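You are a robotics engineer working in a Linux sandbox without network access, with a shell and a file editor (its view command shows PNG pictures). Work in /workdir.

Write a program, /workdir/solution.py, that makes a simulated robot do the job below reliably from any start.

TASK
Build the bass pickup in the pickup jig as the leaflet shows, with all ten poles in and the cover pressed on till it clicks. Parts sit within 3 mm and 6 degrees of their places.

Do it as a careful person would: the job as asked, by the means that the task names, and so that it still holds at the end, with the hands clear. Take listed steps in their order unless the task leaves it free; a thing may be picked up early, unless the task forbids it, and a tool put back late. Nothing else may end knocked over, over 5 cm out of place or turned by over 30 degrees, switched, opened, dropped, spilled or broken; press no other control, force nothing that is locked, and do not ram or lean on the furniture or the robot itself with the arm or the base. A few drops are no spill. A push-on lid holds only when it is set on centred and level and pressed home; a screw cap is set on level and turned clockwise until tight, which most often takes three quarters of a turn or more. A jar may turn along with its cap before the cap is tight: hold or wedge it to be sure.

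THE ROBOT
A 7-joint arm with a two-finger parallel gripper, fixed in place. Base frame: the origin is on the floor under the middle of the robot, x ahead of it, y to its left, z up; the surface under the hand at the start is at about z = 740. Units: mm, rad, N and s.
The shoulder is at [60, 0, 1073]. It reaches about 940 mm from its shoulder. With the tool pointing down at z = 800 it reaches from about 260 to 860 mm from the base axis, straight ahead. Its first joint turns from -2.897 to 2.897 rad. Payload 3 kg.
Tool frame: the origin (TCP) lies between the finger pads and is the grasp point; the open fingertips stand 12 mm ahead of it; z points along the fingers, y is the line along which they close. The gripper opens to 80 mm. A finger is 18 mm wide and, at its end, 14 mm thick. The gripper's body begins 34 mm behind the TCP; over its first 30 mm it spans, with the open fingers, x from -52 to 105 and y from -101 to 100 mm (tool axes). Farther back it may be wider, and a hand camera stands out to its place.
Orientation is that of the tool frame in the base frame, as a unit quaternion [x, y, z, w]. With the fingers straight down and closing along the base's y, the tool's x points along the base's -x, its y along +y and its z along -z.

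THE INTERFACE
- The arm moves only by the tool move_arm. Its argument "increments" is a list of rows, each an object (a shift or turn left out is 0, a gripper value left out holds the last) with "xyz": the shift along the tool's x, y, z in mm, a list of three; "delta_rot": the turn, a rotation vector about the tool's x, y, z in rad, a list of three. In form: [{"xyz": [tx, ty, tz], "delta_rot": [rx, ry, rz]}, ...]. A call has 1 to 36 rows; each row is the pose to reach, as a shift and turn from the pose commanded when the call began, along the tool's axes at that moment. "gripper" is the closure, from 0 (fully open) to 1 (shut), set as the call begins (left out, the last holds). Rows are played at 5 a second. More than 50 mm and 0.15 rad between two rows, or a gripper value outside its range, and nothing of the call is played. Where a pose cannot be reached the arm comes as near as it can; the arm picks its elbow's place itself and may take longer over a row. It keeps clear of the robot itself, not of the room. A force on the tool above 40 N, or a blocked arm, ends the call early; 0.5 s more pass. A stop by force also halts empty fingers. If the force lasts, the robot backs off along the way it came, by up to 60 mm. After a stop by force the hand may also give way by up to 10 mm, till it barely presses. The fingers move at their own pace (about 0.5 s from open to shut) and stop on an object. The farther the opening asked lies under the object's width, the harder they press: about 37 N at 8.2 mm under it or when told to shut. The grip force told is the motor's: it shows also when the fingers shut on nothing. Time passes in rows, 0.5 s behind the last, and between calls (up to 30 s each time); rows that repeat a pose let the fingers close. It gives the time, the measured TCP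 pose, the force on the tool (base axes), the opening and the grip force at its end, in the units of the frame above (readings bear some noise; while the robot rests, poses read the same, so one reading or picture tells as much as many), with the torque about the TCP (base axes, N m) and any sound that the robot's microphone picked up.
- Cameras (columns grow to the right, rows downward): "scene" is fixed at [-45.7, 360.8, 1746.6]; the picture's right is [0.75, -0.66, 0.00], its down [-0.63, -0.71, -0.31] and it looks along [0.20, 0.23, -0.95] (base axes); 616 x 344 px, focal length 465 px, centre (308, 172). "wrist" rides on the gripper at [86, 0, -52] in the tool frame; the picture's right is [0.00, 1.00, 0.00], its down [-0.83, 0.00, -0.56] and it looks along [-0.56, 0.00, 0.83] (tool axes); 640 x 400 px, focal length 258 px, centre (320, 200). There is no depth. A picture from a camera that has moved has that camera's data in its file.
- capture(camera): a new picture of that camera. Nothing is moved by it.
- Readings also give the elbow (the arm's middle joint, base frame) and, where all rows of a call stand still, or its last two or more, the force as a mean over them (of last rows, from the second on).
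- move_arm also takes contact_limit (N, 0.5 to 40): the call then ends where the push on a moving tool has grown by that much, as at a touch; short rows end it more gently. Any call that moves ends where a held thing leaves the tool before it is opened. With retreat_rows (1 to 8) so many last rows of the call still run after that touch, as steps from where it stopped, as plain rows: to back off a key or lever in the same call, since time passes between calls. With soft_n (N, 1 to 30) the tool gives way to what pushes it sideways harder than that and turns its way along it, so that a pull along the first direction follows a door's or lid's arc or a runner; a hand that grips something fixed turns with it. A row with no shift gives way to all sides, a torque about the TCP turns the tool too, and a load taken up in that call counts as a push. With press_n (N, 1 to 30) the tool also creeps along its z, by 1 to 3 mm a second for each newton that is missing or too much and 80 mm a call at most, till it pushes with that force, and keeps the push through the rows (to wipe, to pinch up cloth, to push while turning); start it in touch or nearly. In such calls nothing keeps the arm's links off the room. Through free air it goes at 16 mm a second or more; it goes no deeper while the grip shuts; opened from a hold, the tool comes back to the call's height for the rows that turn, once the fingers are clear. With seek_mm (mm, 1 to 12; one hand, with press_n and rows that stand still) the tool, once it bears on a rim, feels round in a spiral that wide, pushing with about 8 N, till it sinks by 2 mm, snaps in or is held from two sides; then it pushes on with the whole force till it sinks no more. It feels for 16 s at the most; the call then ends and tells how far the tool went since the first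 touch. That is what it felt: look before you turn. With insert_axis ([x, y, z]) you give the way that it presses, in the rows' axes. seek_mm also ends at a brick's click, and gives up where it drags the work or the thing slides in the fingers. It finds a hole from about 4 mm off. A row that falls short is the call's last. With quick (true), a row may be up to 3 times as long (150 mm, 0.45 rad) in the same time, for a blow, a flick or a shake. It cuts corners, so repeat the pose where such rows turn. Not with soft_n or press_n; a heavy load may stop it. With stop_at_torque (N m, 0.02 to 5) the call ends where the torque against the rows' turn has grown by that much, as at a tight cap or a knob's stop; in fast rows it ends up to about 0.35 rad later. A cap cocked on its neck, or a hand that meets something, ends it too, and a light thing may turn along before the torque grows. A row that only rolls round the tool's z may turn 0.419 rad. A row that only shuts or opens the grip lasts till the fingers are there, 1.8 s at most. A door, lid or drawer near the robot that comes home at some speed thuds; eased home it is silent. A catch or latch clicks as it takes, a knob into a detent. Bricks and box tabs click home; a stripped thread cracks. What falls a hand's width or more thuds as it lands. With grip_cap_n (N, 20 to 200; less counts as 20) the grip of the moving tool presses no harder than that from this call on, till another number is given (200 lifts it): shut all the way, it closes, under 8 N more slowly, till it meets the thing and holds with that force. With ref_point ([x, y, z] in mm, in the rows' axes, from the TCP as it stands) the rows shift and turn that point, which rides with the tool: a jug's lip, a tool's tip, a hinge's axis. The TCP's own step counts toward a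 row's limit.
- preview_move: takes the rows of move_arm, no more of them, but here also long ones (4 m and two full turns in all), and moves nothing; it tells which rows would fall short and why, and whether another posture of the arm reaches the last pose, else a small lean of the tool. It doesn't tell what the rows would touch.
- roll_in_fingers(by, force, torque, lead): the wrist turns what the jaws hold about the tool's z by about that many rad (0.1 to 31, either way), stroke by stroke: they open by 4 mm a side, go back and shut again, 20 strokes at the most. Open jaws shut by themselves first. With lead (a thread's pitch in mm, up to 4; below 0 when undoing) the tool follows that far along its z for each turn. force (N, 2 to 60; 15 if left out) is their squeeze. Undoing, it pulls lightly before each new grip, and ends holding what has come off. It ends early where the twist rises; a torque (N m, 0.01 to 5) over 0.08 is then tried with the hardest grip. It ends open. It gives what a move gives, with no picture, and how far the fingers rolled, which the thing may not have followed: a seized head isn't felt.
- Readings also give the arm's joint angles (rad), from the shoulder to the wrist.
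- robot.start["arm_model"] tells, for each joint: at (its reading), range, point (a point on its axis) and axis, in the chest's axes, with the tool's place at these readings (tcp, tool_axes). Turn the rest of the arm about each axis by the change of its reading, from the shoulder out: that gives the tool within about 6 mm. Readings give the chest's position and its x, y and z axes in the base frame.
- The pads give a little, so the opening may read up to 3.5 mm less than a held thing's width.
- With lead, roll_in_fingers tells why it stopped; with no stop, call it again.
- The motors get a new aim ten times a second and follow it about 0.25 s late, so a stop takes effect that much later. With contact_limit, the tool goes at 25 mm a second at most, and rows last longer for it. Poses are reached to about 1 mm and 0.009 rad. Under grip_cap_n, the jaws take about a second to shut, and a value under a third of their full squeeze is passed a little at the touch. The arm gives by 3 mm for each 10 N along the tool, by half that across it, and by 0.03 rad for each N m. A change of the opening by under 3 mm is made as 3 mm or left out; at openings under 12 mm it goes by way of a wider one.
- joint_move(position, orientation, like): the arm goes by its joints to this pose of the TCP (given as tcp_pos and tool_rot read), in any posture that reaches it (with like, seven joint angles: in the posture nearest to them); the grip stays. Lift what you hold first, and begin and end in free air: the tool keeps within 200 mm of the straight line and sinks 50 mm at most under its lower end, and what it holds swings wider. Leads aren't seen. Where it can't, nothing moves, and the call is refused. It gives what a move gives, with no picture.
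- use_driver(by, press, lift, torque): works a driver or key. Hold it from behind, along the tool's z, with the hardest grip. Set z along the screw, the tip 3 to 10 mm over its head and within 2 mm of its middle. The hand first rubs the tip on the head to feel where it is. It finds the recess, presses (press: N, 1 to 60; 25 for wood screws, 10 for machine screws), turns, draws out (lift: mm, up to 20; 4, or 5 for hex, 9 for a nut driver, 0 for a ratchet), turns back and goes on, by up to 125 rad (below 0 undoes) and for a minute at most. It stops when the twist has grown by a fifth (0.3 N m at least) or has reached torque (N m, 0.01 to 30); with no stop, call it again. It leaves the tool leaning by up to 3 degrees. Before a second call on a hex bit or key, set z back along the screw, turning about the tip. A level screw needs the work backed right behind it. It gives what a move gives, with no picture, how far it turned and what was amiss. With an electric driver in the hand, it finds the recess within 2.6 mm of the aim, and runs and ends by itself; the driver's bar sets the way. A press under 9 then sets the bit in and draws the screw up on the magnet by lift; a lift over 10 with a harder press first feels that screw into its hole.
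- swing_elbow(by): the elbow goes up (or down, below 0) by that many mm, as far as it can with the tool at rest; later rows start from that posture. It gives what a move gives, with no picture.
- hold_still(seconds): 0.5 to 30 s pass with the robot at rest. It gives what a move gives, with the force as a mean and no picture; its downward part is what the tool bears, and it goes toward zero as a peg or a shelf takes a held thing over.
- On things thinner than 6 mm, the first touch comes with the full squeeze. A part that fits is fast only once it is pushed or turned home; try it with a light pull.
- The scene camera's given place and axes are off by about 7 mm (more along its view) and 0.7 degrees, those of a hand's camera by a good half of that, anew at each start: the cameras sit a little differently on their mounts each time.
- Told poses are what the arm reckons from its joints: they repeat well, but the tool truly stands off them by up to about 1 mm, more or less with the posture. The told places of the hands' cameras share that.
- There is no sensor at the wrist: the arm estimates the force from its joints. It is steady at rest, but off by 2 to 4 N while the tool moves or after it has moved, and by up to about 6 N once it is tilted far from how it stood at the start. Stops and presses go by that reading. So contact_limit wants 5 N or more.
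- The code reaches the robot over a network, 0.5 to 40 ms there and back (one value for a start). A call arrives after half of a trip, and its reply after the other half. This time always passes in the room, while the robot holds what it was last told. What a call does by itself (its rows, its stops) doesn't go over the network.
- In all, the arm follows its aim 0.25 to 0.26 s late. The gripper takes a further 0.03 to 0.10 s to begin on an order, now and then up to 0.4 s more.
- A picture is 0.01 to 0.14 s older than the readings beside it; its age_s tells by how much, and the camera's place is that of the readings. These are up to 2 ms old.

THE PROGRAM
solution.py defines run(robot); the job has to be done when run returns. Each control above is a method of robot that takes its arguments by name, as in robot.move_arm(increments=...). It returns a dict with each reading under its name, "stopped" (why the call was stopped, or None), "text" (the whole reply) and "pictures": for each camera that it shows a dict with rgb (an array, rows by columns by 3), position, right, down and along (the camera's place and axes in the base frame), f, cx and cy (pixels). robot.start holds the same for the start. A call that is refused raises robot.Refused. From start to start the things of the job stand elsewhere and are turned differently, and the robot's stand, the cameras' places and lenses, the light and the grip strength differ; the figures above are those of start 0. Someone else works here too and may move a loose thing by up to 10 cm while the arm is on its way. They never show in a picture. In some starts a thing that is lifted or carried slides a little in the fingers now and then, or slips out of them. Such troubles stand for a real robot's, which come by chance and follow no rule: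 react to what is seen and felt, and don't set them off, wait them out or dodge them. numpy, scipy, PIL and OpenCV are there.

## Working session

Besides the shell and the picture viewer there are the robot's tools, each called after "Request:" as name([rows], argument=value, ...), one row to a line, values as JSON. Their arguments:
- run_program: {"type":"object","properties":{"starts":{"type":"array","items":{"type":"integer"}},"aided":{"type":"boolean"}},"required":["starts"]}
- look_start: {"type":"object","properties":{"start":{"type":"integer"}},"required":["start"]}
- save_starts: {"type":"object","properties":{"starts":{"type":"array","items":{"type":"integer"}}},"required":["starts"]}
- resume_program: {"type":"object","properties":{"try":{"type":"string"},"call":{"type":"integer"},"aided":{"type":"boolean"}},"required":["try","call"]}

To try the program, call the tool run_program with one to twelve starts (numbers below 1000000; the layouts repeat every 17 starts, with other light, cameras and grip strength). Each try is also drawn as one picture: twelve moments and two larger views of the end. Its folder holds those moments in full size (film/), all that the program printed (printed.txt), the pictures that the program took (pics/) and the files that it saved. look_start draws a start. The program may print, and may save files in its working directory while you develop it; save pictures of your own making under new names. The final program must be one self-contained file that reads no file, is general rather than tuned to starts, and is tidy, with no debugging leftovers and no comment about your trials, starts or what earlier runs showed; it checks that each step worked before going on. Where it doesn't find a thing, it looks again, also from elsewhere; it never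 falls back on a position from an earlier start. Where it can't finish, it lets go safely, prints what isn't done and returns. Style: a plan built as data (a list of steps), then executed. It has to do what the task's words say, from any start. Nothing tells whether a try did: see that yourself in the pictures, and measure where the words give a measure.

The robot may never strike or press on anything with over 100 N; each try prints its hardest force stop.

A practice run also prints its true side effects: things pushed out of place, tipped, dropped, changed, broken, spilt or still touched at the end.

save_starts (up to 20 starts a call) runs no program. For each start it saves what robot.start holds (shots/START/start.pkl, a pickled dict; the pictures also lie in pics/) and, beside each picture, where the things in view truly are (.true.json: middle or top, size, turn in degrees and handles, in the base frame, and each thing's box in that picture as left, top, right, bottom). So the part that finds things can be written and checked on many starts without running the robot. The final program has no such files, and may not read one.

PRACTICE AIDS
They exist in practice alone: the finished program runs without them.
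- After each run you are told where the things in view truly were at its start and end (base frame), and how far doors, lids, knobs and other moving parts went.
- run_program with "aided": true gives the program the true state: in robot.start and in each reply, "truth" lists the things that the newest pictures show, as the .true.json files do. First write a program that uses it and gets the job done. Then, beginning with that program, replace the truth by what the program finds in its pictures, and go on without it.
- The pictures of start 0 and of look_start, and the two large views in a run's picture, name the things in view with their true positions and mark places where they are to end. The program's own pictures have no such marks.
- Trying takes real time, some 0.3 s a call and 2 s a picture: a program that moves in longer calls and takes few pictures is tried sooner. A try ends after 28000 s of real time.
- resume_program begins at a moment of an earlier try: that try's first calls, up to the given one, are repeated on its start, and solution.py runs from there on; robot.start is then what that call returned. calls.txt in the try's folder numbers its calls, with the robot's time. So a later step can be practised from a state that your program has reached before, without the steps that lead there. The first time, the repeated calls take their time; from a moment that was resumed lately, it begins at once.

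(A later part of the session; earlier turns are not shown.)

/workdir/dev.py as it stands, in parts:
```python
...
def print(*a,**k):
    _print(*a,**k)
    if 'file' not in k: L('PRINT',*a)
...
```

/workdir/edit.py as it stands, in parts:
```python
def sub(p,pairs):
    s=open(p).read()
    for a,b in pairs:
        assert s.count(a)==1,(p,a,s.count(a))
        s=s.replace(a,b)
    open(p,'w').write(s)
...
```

```bash
cd /workdir && cat src/7_job.py
```

```text
# ---------------------------------------------------------------------------- the job

# A seat is a part's place in the jig's frame.
Seat = namedtuple("Seat", "shape x y z")

PLATE_SEAT = Seat(PLATE, 0, 0, 16)
COIL_SEATS = [Seat(COIL, 0, y, 19) for y in (ROW, -ROW)]
POLE_SEATS = [Seat(POLE, x, y, 29) for y in (ROW, -ROW) for x in HOLES]
COVER_SEAT = Seat(COVER, 0, 0, 19.5)
BENCH_Z, HOVER = 740, 45

# Bearings at which the jig is looked for if the scene camera doesn't show it.
SWEEP = (45, 75, 100, 75, 45, 10, -25, -55, -20, 15)
# Spots about the jig at which the wrist camera looks for parts.
NEAR_SPOTS = [(x, -135) for x in (-255, -85, 85, 255)] + [(x, 100) for x in (255, 85, -85, -255)]
FAR_SPOTS = [(-330, -20), (-260, -290), (0, -270), (260, -290), (380, -120), (380, 110), (170, 0), (0, 0), (-170, 0)]
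# Offsets from a hole's seen place at which a pole is tried.
PROBES = [(0, 0), (1, 0), (-1, 0), (0, 1), (0, -1), (2, 0), (-2, 0),
          (1.2, 1), (-1.2, -1), (1.2, -1), (-1.2, 1), (3, 0), (-3, 0)]


class Job:
    """The steps of the job and what they share: the arm, the bench and the thing in the hand.

    The stack is the jig's frame, moved by the play that the parts have in it. The grip is the held
    thing's pose in the tool frame, the sight is that pose as the wrist camera last saw it.
    """

    def __init__(self, robot):
        self.robot, self.arm = robot, Arm(robot)
        self.bench = self.stack = self.held = self.grip = self.sight = None
        self.surveyed, self.setbacks = False, 0
        self.random = np.random.default_rng(1)

    # ---- getting about

    def room(self, pose, opening):
        points = [fingers_at(pose, opening), apply(pose, HAND_POINTS)]
        if self.held:
            line = np.linspace(-1, 1, 9)
            body = self.held.shape.body
            points.append(apply(pose @ self.grip, np.vstack([body * [along, 1, 1] for along in line])))
        points = np.vstack(points)
        return min(self.bench.clearance(points), points[:, 2].min() - self.bench.level)

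    def travel(self, target, opening=None):
        """Goes to a pose, at the least height at which the hand and its load clear everything."""
        if self.arm.twisted and not self.held:
            self.arm.go(raised(self.arm.aim, max(self.bench.level + 170 - self.arm.aim[2, 3], 0)))
            self.arm.untwist(hand_pose(apply(self.bench.jig.pose, [0, -20, 200]), self.bench.back))
        start, widest = self.arm.aim, max(self.arm.opening, opening or 0)
        for height in min(start[2, 3], target[2, 3]) + np.arange(0, 300, 10):
            up, over = (raised(pose, max(0, height - pose[2, 3])) for pose in (start, target))
            if all(self.room(pose, widest) > 9 for pose in path(up, over, 12, 6)):
                break
        if opening is not None and up[2, 3] > start[2, 3]:
            self.arm.go(up)
        self.arm.go(up, over, target, stride=28 if self.held else 40, opening=opening)

    def view(self, point, yaw, pitch, distance, opening=80):
        self.travel(viewpoint(point, yaw, pitch, distance), opening)
        return self.arm.look()

    def choose(self, options, further_cost, what):
        """The cheapest option that the arm reaches; after setbacks, chance brings in other ones."""
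        def cost(option):
            turning = abs(lean_and_yaw(option.pose)[1] - lean_and_yaw(self.arm.aim)[1])
            return further_cost(option) + turning / 400 + self.random.uniform(0, min(self.setbacks, 3) / 2)

        for option in islice(ranked(options, cost), 12):
            if self.arm.can_reach(raised(option.pose, HOVER), option.pose):
                return option
        raise Trouble(f"found no way to {what}")

    def free_arm(self):
        """Brings the arm to the front if the camera mast of its stand is in its way."""
        if self.setbacks or not self.arm.can_reach(self.arm.pose_at(AT_EASE)):
            self.arm.come_over()

    # ---- finding things

    def find_jig(self):
        scene = Picture(self.robot.capture(camera="scene")["pictures"]["scene"])
        hints = [pose for _, pose in match(JIG, [scene], Grid(shift(300, 200, BENCH_Z), 600, 700, 3))]
        hints += [turn("z", angle) @ shift(620, 0, BENCH_Z) for angle in SWEEP]
        for point in [hint[:3, 3] for hint in hints if 350 < gap(hint, np.eye(4)) < 850]:
            view = viewpoint(point, bearing(point), -15, 400)
            if self.arm.meets_body(view):
                continue
            self.arm.go(view, opening=80)
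            picture = self.arm.look()
            for _, guess in match(JIG, [picture], Grid(shift(*point), 330, 330, 2), 2):
                pose, share = measure(JIG.outlines, guess, [picture], (10, 10, 5, 1, 1, 5))
                if share > 0.6:
                    facing_away = abs(wrap(heading(pose[:, 1]) - bearing(pose[:3, 3]))) < 90
                    self.bench = Bench(levelled(pose) @ turn("z", 0 if facing_away else 180))
                    return
        raise Trouble("the jig is nowhere to be seen")

    def calibrate_camera(self):
        if self.setbacks:
            self.find_jig()
        top, back = apply(self.bench.jig.pose, [0, 0, 16]), self.bench.back
        views = ((-75, 0), (0, -25), (0, 15), (90, -25), (90, 0), (170, 0))
        pictures = [self.view(top, back + yaw, pitch, 165 + 10 * self.setbacks) for yaw, pitch in views]
        self.arm.eye, self.stack = calibrate(pictures, self.bench.jig.pose)
        self.bench = Bench(self.stack)

    def survey(self, *earlier):
        """Looks over the bench, and farther out while anything is missing; after setbacks from other sides."""
        pictures, scatter = list(earlier), 25 * (self.setbacks > 1)
        for spots, half_sides in ((NEAR_SPOTS, (440, 320)), (FAR_SPOTS, (520, 420))):
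            for spot in spots:
                u, v, yaw = self.random.uniform(-scatter, scatter, 3)
                point = apply(self.bench.jig.pose @ shift(u, v), [*spot, 0])
                view = viewpoint(point, self.bench.back + yaw, -15, 250)
                if not self.arm.meets_body(view):
                    self.travel(view, 80)
                    pictures.append(self.arm.look())
            self.bench.survey(pictures, *half_sides)
            for pole in self.bench.maybe_poles[:8]:
                with suppress(Trouble):
                    if self.bench.lacks_pole(pole.pose):
                        self.look_closely(pole)
                        self.bench.loose.append(pole)
                        self.bench.map_clutter(pictures)
            if not any(self.bench.missing(shape) for shape in (PLATE, COIL, COVER, POLE)):
                break
        self.surveyed = True

    def seat_pose(self, seat):
        return (self.bench.jig.pose if seat is PLATE_SEAT else self.stack) @ shift(seat.x, seat.y, seat.z)

    def look_again(self, thing, picture, least_share=0.55):
        """A loose thing's pose in a near picture."""
        outlines, starts, radii = thing.shape.outlines, [thing.pose], (5, 3, 2, 2)
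        if thing.shape is not POLE:
            spread, radii = (4, 4, 2, 2, 2, 4), (14, 9, 6, 4, 3, 2, 2)
        else:
            starts += [shift(*offset) @ thing.pose for offset in circle(0, 0, 0, 2.5, 6)]
            spread = (2, 2, 0, 0, 0, 0)
            if lying(thing.pose):
                starts = [start @ turn("x", angle) for start in starts for angle in (0, -12, 12)]
                outlines, spread = outlines[1:], (0, 2, 2, 8, 0, 0)
        pose, share = max((measure(outlines, start, [picture], spread, radii=radii) for start in starts), key=by_share)
        if share < least_share:
            if thing.shape is POLE:
                self.bench.no_poles.append(thing.pose)
            raise Trouble(f"the {thing.shape.name} is not where it was")
        return levelled(pose) if tilt(pose) < 3 else pose

    def look_closely(self, pole):
        """Measures a pole from near by: a lying one from straight above, a standing one at a slant."""
        pitch = -25 if lying(pole.pose) else -5
        options = [Option(distance / 20, viewpoint(pole.pose[:3, 3], self.bench.back + yaw, pitch, distance), 80)
                   for yaw in range(-90, 181, 45) for distance in (150, 185)]
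        view = self.choose(options, lambda option: 0 if self.room(option.pose, 80) > 15 else np.inf, "look at the pole")
        self.travel(view.pose, 80)
        pole.pose = self.look_again(pole, self.arm.look(), 0.67)

    def sight_in_hand(self, picture, guess):
        """The held part's pose in the tool frame as a picture shows it; the guess if it shows too little."""
        shape, tries = self.held.shape, [(picture.tool @ guess, 0.55)]
        if shape is POLE:
            starts, spread, radii = [shift(z=-slide) for slide in (0, 2, 4, 6)], (0.3, 0.3, 2, 1, 1, 0), (4, 3, 2, 2)
        else:
            starts = [shift(z=-slide) @ turn("y", pivot) for slide in (0, 3) for pivot in (0, -7, 7)]
            spread, radii = (3, 0.7, 3, 3, 5, 1), (16, 10, 6, 4, 3, 3)
        for start in starts:
            tries.append(measure(shape.outlines, picture.tool @ guess @ start, [picture], spread, radii=radii))
            if tries[1][1] > 0.7:
                break
        return inv(picture.tool) @ max(tries, key=by_share)[0]

    def follow_slide(self, picture):
        """Corrects the grip by as much as the held part has moved in the picture since it was taken."""
        sight, body = self.sight_in_hand(picture, self.sight), self.held.shape.body
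        before, now = (picture.project(apply(picture.tool @ pose, body)) for pose in (self.sight, sight))
        if np.linalg.norm(now - before, axis=1).max() > 3:
            self.grip, self.sight = sight @ inv(self.sight) @ self.grip, sight

    def look_at_holes(self, pictures, rows):
        """Measures the coils in these rows; the stack has a little play in the jig."""
        outlines = [line._replace(points=line.points + [0, y, 19]) for y in rows
                    for x, line in zip_longest(HOLES, COIL.outlines) if Seat(POLE, x, y, 29) not in self.bench.built]
        hidden = [apply(thing.pose, prism(circle(0, 0, 10, POLE_RADIUS), 5))
                  for thing in self.bench.built.values() if thing.shape is POLE]
        if self.held:
            hidden.append(apply(pictures[0].tool @ self.grip, self.held.shape.body))
        pose, share = measure(outlines, self.bench.jig.pose, pictures, (1.5, 1.5, 0, 0, 0, 1), hidden)
        if share < 0.45:
            raise Trouble("can't make out the coil's holes")
        self.restack(pose)

    def restack(self, stack):
        for thing in self.bench.built.values():
            thing.pose = stack @ inv(self.stack) @ thing.pose
        self.stack = stack

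    def hole_is_empty(self, seat, picture):
        """An empty hole is far darker than the coil around it."""
        rings = apply(self.seat_pose(seat), [circle(0, 0, 4.8, radius) for radius in (2.2, 8)])
        hole, around = np.median(picture.sample(picture.rgb, picture.project(rings)).mean(axis=2), axis=1)
        return hole < 0.3 * around

    def pole_excess(self, seat, picture):
        """By how much the pole in a seat sticks out too far; None if no pole stands there."""
        pose = self.seat_pose(seat)
        shares = {excess: measure(stub(excess), pose, [picture], (1, 1, 0, 0, 0, 0), radii=(4, 3, 2, 2))[1]
                  for excess in range(0, 16, 3)}
        excess = max(shares, key=shares.get)
        return excess if shares[excess] > 0.6 and not self.hole_is_empty(seat, picture) else None

    def look_at_stack(self):
        """Pictures of the jig from straight above and from the front; after setbacks from other sides."""
        middle = apply(self.bench.jig.pose, [0, 0, 30])
        yaw = self.bench.back + self.random.uniform(-25, 25) * (self.setbacks > 1)
        return [self.view(middle, yaw, pitch, distance) for pitch, distance in ((-25, 150), (5, 135))]

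    def confirm_part(self, seat, pictures):
        """Takes a part as built if the pictures show it in its seat.

        From above, glare hides the colours; from the front, the cover's sides mirror the jig.
        """
        wanted = self.bench.jig.pose @ shift(seat.x, seat.y, seat.z)
        coloured = self.bench.has_colour(seat.shape, wanted, pictures[1:])
        pictures = pictures[:1] if seat is COVER_SEAT else pictures
        pose, share = measure(seat.shape.outlines, wanted, pictures, (2, 2, 3, 2, 2, 2))
        self.bench.built.pop(seat, None)
        if share < 0.6 or displacement(seat.shape, wanted, pose) > 3.5 or not coloured:
            return False
        pose, _ = measure(seat.shape.outlines, wanted, pictures, (2, 2, 0, 0, 0, 2))
        self.restack(pose @ shift(-seat.x, -seat.y, -seat.z))
        self.bench.built[seat] = Thing(seat.shape, pose)
        return True

    def count_poles(self, pictures):
        self.look_at_holes(pictures, (ROW, -ROW))
        for seat in POLE_SEATS:
            self.bench.built.pop(seat, None)
            if (excess := self.pole_excess(seat, pictures[1])) is not None:
                self.bench.built[seat] = Thing(POLE, raised(self.seat_pose(seat), excess))

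    def is_proud(self, seat):
        return self.bench.built[seat].pose[2, 3] > self.seat_pose(seat)[2, 3] + 1

    # ---- taking and putting down

    def grasps(self, thing, depth):
        if thing.shape is not POLE:
            return part_grasps(thing, SHALLOW if thing.shape is FALLEN_COIL else depth, self.bench.level)
        return chain(swinging_grasps(thing), freeing_grasps(thing)) if lying(thing.pose) else standing_grasps(thing)

    def depth(self, seat):
        """How far the fingers reach down a part; beside a coil that is in, there is no room for them."""
        if seat.shape is COIL and any(other in self.bench.built for other in COIL_SEATS):
            return SHALLOW
        return {PLATE: 4.8, POLE: 7.5}.get(seat.shape, 10)

    def easiest(self, seat):
        """The loose part for a seat that is in the way there, or else the easiest to take."""
        def cost(thing):
            grasps = ranked(self.grasps(thing, self.depth(seat)), lambda option: tightness(self.bench, option, [thing]))
            return next((grasp.cost for grasp in grasps), np.inf)

        things, costs = sorted(self.bench.parts(seat.shape), key=lambda thing: gap(thing.pose, self.stack)), []
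        if not things:
            raise Trouble(f"no loose {seat.shape.name} is to be seen")
        for thing in things:
            costs.append(cost(thing))
            if costs[-1] < 1 or gap(thing.pose, self.stack) < 55:
                break
        return things[int(np.argmin(costs))]

    def pick(self, thing, depth):
        """Takes a thing up after a last look: at a lying pole from straight above, else from over the grasp."""
        rolling = thing.shape is POLE and lying(thing.pose)
        if rolling:
            self.look_closely(thing)
        for _ in range(3):
            grasp = self.choose(self.grasps(thing, depth), lambda option: tightness(self.bench, option, [thing]),
< truncated 33 characters >"take the {thing.shape.name}")
            self.travel(raised(grasp.pose, HOVER), grasp.opening)
            before = thing.pose
            if not rolling:
                thing.pose = self.look_again(thing, self.arm.look())
            if displacement(thing.shape, before, thing.pose) < 5:
                break
        target = above(thing.pose @ inv(before) @ grasp.pose, grasp.width, self.bench.level + 0.8)
        target = above(target, grasp.opening, self.bench.level)
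        if self.arm.lower(target, 12) > 1.5 + min(self.setbacks, 3) / 2:
            raise Trouble(f"something is in the fingers' way at the {thing.shape.name}")
        self.arm.grip(grasp.width)
        self.bench.loose.remove(thing)
        self.held, self.grip = thing, inv(target) @ thing.pose
        self.grip[::2, 3] = (inv(self.arm.tool) @ thing.pose)[::2, 3]
        if not grasp.makeshift:
            self.sight = self.sight_in_hand(self.arm.look(), self.grip)
        self.arm.go(raised(self.arm.aim, 25), stride=10)
        return grasp

    def fetch(self, seat):
        """Ends with a part for the seat in the hand, held such that it can be fitted."""
        thing = self.easiest(seat)
        for _ in range(5):
            grasp = self.pick(thing, self.depth(seat))
            if grasp.swing:
                self.stand_up(grasp.swing)
            elif grasp.makeshift:
                self.set_aside()
            elif thing.shape is FALLEN_COIL:
                self.roll_over()
            else:
                return
        raise Trouble(f"can't get a good hold of the {thing.shape.name}")

    def put_down(self, option, pose):
        """Lowers the held thing till it rests, and lets go."""
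        self.travel(raised(option.pose, 25))
        self.arm.lower(raised(option.pose, -1.5), 8)
        self.arm.release(option.opening)
        self.held.pose = pose
        self.bench.loose.append(self.held)
        self.held, back = None, self.arm.aim @ shift(z=-10)
        self.arm.go(back, raised(back, 25), stride=10)

    def set_aside(self):
        """Puts the held thing on a free, handy piece of the bench."""
        shape, opening, now = self.held.shape, self.arm.opening + 12, self.arm.aim @ self.grip
        resting = shift(*now[:3, 3]) if shape is POLE else levelled(now)
        if shape is POLE and lying(now):
            resting = resting @ turn("z", heading(now[:, 2])) @ turn("y", 90)
        height = resting[2, 3] - apply(resting, shape.body)[:, 2].min()
        axis, options = heading(resting[:, 2 if lying(resting) else 0]), []
        for u, v, flip in product(range(-260, 261, 20), range(-220, 121, 20), (-90, 90)):
            spot = apply(self.bench.jig.pose, [u, v, height])
            move = shift(*spot) @ turn("z", bearing(spot) + flip - axis) @ shift(*-now[:3, 3])
            cost = gap(move @ now, now) / 150 + abs(gap(move @ now, shift(*SHOULDER)) - 560) / 150
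            options.append(Option(cost, above(move @ self.arm.aim, opening, self.bench.level + 0.8), opening))

        def crowding(option):
            around = apply(shift(*(option.pose @ self.grip)[:2, 3], self.bench.level + 5),
                           np.vstack([circle(0, 0, 0, radius, 24) for radius in (0, 20, 40, 55, 70)]))
            return tightness(self.bench, option) + 100 / max(self.bench.clearance(around), 1e-3) - 100 / 30

        option = self.choose(options, crowding, f"put the {shape.name} down")
        move = option.pose @ inv(self.arm.aim)
        pose = move @ resting
        pose[2, 3] = self.bench.level + height
        self.put_down(option, pose)

    def stand_up(self, swing):
        """Swings the held pole upright and stands it near an edge of the jig or the block.

        There the slanted hand has room below it. What lean is left, the pole loses by itself.
        """
        foot = self.arm.aim[:3, :3] @ [np.sign(swing), 0, 0]
        grip = self.grip @ turn("x", 180 * ((self.arm.aim @ self.grip)[:3, 2] @ foot > 0))
        grip = grip @ turn("z", heading(grip[1, :2]) - 90)
        spots = [apply(self.bench.jig.pose, [x, y, 16]) for x, y in product((-76, 76), (-18, 0, 18))]
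        spots += [apply(self.bench.jig.pose, [x, -42, 16]) for x in (-15, 15)]
        spots += [apply(block.pose, [x, y, 18]) for block in self.bench.parts(BLOCK)
                  for x, y in [(-76, 0), (76, 0), *product((-48, -16, 16, 48), (-36, 36))]]
        options = []
        for spot, yaw, lean in product(spots, range(0, 360, 15), (0, 5, 10, 14)):
            from_foot = shift(z=POLE_LENGTH / 2 + lean / 12) @ inv(grip)
            leaning = [shift(*spot) @ turn("z", yaw) @ turn("y", side * lean) @ from_foot for side in (-1, 1)]
            pose = min(leaning, key=lambda pose: pose[2, 2])
            outward = pose[:2, 2] @ (spot - SHOULDER)[:2] / np.linalg.norm((spot - SHOULDER)[:2])
            cost = (lean / 8) ** 2 + 4 * max(abs(outward + 0.1) - 0.3, 0) + gap(pose, self.arm.aim) / 400
            options.append(Option(cost, pose, 22))
        option = self.choose(options, lambda option: tightness(self.bench, option), "stand the pole up")
        bottom = apply(option.pose @ grip, [0, 0, -POLE_LENGTH / 2])
        chosen = min(spots, key=lambda spot: np.linalg.norm(spot - bottom))
        self.put_down(option, raised(shift(*chosen), POLE_LENGTH / 2))

    def roll_over(self):
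        """Sets the held coil on one edge on the block, leaning so far that it tips onto its face when let go."""
        spots = [(0, x, y) for x, y in product((-30, 0, 30), (-15, 0, 15))] + [(90, 0, y) for y in (25, 40, 55)]
        edges = [block.pose @ turn("z", yaw + flip) @ shift(x, y, BLOCK.height)
                 for block in self.bench.parts(BLOCK) for yaw, x, y in spots for flip in (0, 180)]
        leaning = turn("x", -41) @ shift(0, -FALLEN_COIL.half[1])
        options = [Option(0, edge @ leaning @ turn("z", flip) @ inv(self.grip), 24)
                   for edge, flip in product(edges, (0, 180))]
        option = self.choose(options, lambda option: tightness(self.bench, option), "roll the coil over")
        edge = edges[np.argmin([gap(edge @ leaning, option.pose @ self.grip) for edge in edges])]
        coil = self.held
        self.put_down(option, edge @ shift(0, COIL.half[1]))
        coil.shape = COIL

    # ---- fitting

    def line_up(self, seat):
        """Brings the held part over its seat and lines it up by sight.

        Gives the tool pose that would seat it, and how far above that the fingers have to stay. The
        second coil leans away from the first, which lets it down farther.
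        """
        opening, hover = self.arm.opening + 7, 29 if seat.shape is POLE else 30
        lean = -7 * np.sign(seat.y) * (self.depth(seat) == SHALLOW)

        def seating(angle):
            return self.seat_pose(seat) @ turn("x", lean) @ turn("z", angle) @ inv(self.grip)

        def drop(pose):
            return next((lift for lift in np.arange(0, 25, 0.5)
                         if self.bench.clearance(fingers_at(raised(pose, lift), opening)) > 0.5), np.inf)

        def cost(option):
            lift = drop(option.pose)
            return lift / 8 + tightness(self.bench, option._replace(pose=raised(option.pose, min(lift, 25) + 8)))

        options = [Option(0, seating(angle), opening) for angle in range(0, 360, 10 if seat.shape is POLE else 180)]
        tool = self.choose(options, cost, f"fit the {seat.shape.name}").pose
        angle = heading((inv(seating(0) @ self.grip) @ tool @ self.grip)[:, 0])
        for _ in range(4):
            self.travel(raised(tool, hover))
            picture = self.arm.look()
            self.follow_slide(picture)
            if seat.shape is POLE:
                self.look_at_holes([picture], [seat.y])
                if not self.hole_is_empty(seat, picture):
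                    raise Trouble("the hole is not free")
            before, tool = tool, seating(angle)
            if displacement(seat.shape, before @ self.grip, tool @ self.grip) < 2.5:
                return tool, drop(tool)
        raise Trouble(f"the {seat.shape.name} doesn't keep still in the fingers")

    def let_go(self):
        self.arm.release(self.arm.opening + 7.5)
        self.held = None
        self.arm.go(raised(self.arm.aim, 36), stride=10)

    def fit_part(self, seat):
        if seat in self.bench.built:
            return
        self.fetch(seat)
        self.arm.clicked = False
        for _ in range(3):
            tool, drop = self.line_up(seat)
            if drop > 8:
                raise Trouble(f"held like this, the {seat.shape.name} can't be set low enough")
            short = self.arm.lower(raised(tool, drop - 2), 20 if seat is COVER_SEAT else 10) - 2
            if 1.5 < short < (19 if seat is COVER_SEAT else 8):
                self.arm.feel_in(3)
                short = self.arm.tool[2, 3] - tool[2, 3] - drop
            if short < 2 and gap(self.arm.tool, tool) < 3.5:
                break
            self.arm.go(raised(self.arm.aim, 15), stride=10)
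        else:
            raise Trouble(f"the {seat.shape.name} doesn't go into its place")
        if self.depth(seat) == SHALLOW:
            self.arm.ease_off()
        self.let_go()
        if not self.confirm_part(seat, self.look_at_stack()):
            raise Trouble(f"the {seat.shape.name} doesn't sit right")

    def fit_pole(self, seat):
        if seat not in self.bench.built:
            self.insert_pole(seat)
        if self.is_proud(seat):
            self.press_pole(seat)

    def insert_pole(self, seat):
        """Where the pole meets the rim, it is lifted and tried a little aside: rubbing would tip it in the fingers."""
        self.fetch(seat)
        tool, drop = self.line_up(seat)
        drop = min(drop + 1.5, 10)
        for aside in PROBES:
            target = shift(*apply(turn("z", heading(tool[:, 0])), [*aside, drop])) @ tool
            height = drop + self.arm.lower(target, 19 - drop, force=11)
            if height < 11:
                break
            if height > 18:
                raise Trouble("something lies over the hole")
            self.arm.go(raised(self.arm.aim, 4))
        else:
            raise Trouble("the pole doesn't go into its hole")
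        self.let_go()
        self.bench.built[seat] = Thing(POLE, self.seat_pose(seat))
        if self.pole_excess(seat, self.arm.look()) != 0:
            self.count_poles(self.look_at_stack())
        if seat not in self.bench.built:
            raise Trouble("the pole is not in its hole")

    def press_pole(self, seat):
        pose = tips_at(apply(self.seat_pose(seat), [0, 0, POLE_LENGTH / 2]), self.bench.back, 0, 0)
        self.travel(raised(pose, 25), 0)
        self.arm.lower(raised(pose, -1), 16)
        self.arm.play([self.arm.aim] * 10, press_n=25)
        self.arm.go(raised(self.arm.aim, 36), stride=10)
        self.count_poles(self.look_at_stack())

    def check_poles(self):
        """Makes sure that all ten poles are in and down before the cover hides the coils."""
        self.count_poles(self.look_at_stack())
        for seat in POLE_SEATS:
            self.fit_pole(seat)
        if any(seat not in self.bench.built or self.is_proud(seat) for seat in POLE_SEATS):
            raise Trouble("not all poles are down in their holes")

    def press_cover(self):
        """Presses on both long rims of the cover, a little harder each time, till it clicks."""
        top = apply(self.seat_pose(COVER_SEAT), [0, 0, COVER.height])
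        options = [Option(0, tips_at(top, heading(self.stack[:, 0]) + flip, 0, 0), 38) for flip in (0, 180)]
        pose = self.choose(options, lambda option: 0, "press the cover").pose
        self.travel(raised(pose, 20), 38)
        self.arm.lower(raised(pose, -1), 8)
        while not self.arm.clicked and self.arm.aim[2, 3] > pose[2, 3] - 18:
            if self.arm.play([raised(self.arm.aim, -0.5), raised(self.arm.aim, -1.0)]):
                break
        self.arm.go(raised(pose, 30), stride=8)
        if not self.arm.clicked:
            raise Trouble("the cover didn't click")

    def clear_hand(self):
        if not self.confirm_part(COVER_SEAT, self.look_at_stack()):
            raise Trouble("the cover doesn't sit right")
        self.arm.go(raised(self.arm.aim, 80))

    # ---- after a setback

    def free_hand(self):
        """Gets the hand up and empty, without dropping anything."""
        if not self.arm.held_width:
            self.held = None
            self.arm.release(max(self.arm.opening + 6, 16))
        if self.bench and self.arm.tool[2, 3] < self.bench.level + 90:
            self.arm.go(raised(self.arm.aim, 35), stride=10)
        if self.held:
            self.set_aside()

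    def take_stock(self):
        """Sees afresh what is in the jig and what lies about."""
        built, pictures = self.bench.built, self.look_at_stack()
        if all(seat in built for seat in POLE_SEATS):
            self.confirm_part(COVER_SEAT, pictures)
        elif all(seat in built for seat in COIL_SEATS):
            self.count_poles(pictures)
        elif PLATE_SEAT in built:
            for seat in COIL_SEATS:
                self.confirm_part(seat, pictures)
        else:
            self.confirm_part(PLATE_SEAT, pictures)
        self.survey(*pictures)


Step = namedtuple("Step", "what action arguments", defaults=[()])

PLAN = [
    Step("get the arm free", Job.free_arm),
    Step("find the jig", Job.find_jig),
    Step("calibrate the wrist camera", Job.calibrate_camera),
    Step("find the parts", Job.survey),
    Step("lay the baseplate in the jig", Job.fit_part, [PLATE_SEAT]),
    *[Step(f"set coil {number} on its pins", Job.fit_part, [seat]) for number, seat in enumerate(COIL_SEATS, 1)],
    *[Step(f"put in pole {number}", Job.fit_pole, [seat]) for number, seat in enumerate(POLE_SEATS, 1)],
    Step("check the poles", Job.check_poles),
    Step("set the cover on", Job.fit_part, [COVER_SEAT]),
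    Step("press the cover till it clicks", Job.press_cover),
    Step("check the cover and clear the hand", Job.clear_hand),
]
ATTEMPTS = 8


def carry_out(job, step):
    """Tries a step, taking stock after each setback; tells whether it worked."""
    for job.setbacks in range(ATTEMPTS):
        try:
            if job.setbacks:
                job.free_hand()
                if job.surveyed:
                    job.take_stock()
            step.action(job, *step.arguments)
            return True
        except (Trouble, job.robot.Refused, np.linalg.LinAlgError, cv2.error) as trouble:
            print(f"{step.what}: {trouble}")
    return False


def run(robot):
    job = Job(robot)
    for index, step in enumerate(PLAN):
        if not carry_out(job, step):
            with suppress(Trouble, robot.Refused):
                job.free_hand()
            print("Not done:", "; ".join(rest.what for rest in PLAN[index:]))
            return
    print("The pickup is built and its cover has clicked.")
```

```bash
cd /workdir && python3 - <<'E'
from edit import sub
sub('src/7_job.py', [("""(10, 10, 5, 1, 1, 5))
                if share > 0.6:""", """(10, 10, 5, 1, 1, 5))
                if share > 0.7:""")])
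E
./build.sh && cmp core.py solution.py && awk 'length>120' solution.py | wc -l && python3 -c "import solution; print(len(solution.PLAN))" && python3 -m pyflakes solution.py 2>&1 | head; grep -n "open(\|pickle\|truth\|imwrite\|\.save\|print(" solution.py; cp solution.py final_058.py; sed -n 1,110p solution.py
```

```text
0
21
python3.13: No module named pyflakes
314:    def footprint(self, bodies, margin):
494:        grey[grid.footprint([thing.body for thing in glossy], 3) > 0] = 0
495:        around = grey * (grid.footprint([thing.body for thing in things if thing.shape in (POLE, PLATE)], 3) == 0)
650:        paper[self.grid.footprint(bodies, 15) > 0] = 0
656:        odd &= (self.grid.footprint(bodies, 4) == 0) & (self.grid.ys[:, None] < self.leaflet_foot - 8)
1553:            print(f"{step.what}: {trouble}")
1563:            print("Not done:", "; ".join(rest.what for rest in PLAN[index:]))
1565:    print("The pickup is built and its cover has clicked.")
"""Builds the bass pickup in its jig: baseplate, two coils, ten poles, cover.

The wrist camera is calibrated on the jig. Parts are found by matching
their colours from above and measured by fitting their outlines to the pictures' edges.
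Lengths are in mm, angles in degrees, poses are 4 x 4 matrices in the base frame.
"""
import heapq
import re
from collections import namedtuple
from contextlib import suppress
from dataclasses import dataclass
from functools import cache
from itertools import chain, islice, product, zip_longest

import cv2
import numpy as np
from scipy.spatial.transform import Rotation


class Trouble(Exception):
    """Something did not go as it should; the step is looked at afresh."""


# ---------------------------------------------------------------------------- geometry

inv = np.linalg.inv


def shift(x=0.0, y=0.0, z=0.0):
    pose = np.eye(4)
    pose[:3, 3] = x, y, z
    return pose


def turn(axis, degrees):
    pose = np.eye(4)
    i, j = {"x": (1, 2), "y": (2, 0), "z": (0, 1)}[axis]
    cos, sin = np.cos(np.radians(degrees)), np.sin(np.radians(degrees))
    pose[i, i], pose[i, j], pose[j, i], pose[j, j] = cos, -sin, sin, cos
    return pose


def nudge(change):
    """The pose of three shifts and a rotation vector in degrees."""
    pose = shift(*change[:3])
    pose[:3, :3] = cv2.Rodrigues(np.radians(np.asarray(change[3:6], float)))[0]
    return pose


def apply(pose, points):
    return np.asarray(points, float) @ pose[:3, :3].T + pose[:3, 3]


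def hand_pose(position, yaw, pitch=0.0, roll=0.0):
    """Fingers down, the camera looking towards yaw; a positive pitch lowers the camera."""
    return shift(*position) @ turn("z", yaw) @ turn("y", 180 - pitch) @ turn("x", roll)


def heading(vector):
    return np.degrees(np.arctan2(vector[1], vector[0]))


def wrap(degrees):
    return (degrees + 180) % 360 - 180


def tilt(pose):
    return np.degrees(np.arccos(np.clip(pose[2, 2], -1, 1)))


def levelled(pose):
    return shift(*pose[:3, 3]) @ turn("z", heading(pose[:, 0]))


def raised(pose, by):
    return shift(z=by) @ pose


def gap(a, b):
    """The level distance between two poses."""
    return np.linalg.norm(a[:2, 3] - b[:2, 3])


def circle(x, y, z, radius, corners=16):
    angle = np.arange(corners) * 2 * np.pi / corners
    return np.c_[x + radius * np.cos(angle), y + radius * np.sin(angle), np.full(corners, z)]


def rectangle(half_x, half_y, z, rounding=0.0):
    angle = np.radians([0, 30, 60, 90] if rounding else [0])
    arc = np.c_[half_x - rounding + rounding * np.cos(angle), half_y - rounding + rounding * np.sin(angle)]
    ring = np.vstack([arc, arc[::-1] * [-1, 1], -arc, arc[::-1] * [1, -1]])
    return np.c_[ring, np.full(len(ring), z)]


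def prism(ring, z):
    return np.vstack([ring, np.c_[ring[:, :2], np.full(len(ring), z)]])


def box(xs, ys, zs):
    return np.array(list(product(xs, ys, zs)), float)


# ---------------------------------------------------------------------------- the things

# An outline is a closed line on a thing or, if solid, the silhouette of a convex body. Its
# contrast weighs red, green and blue such that the inside is higher; None takes any edge.
Outline = namedtuple("Outline", "points solid contrast")
```

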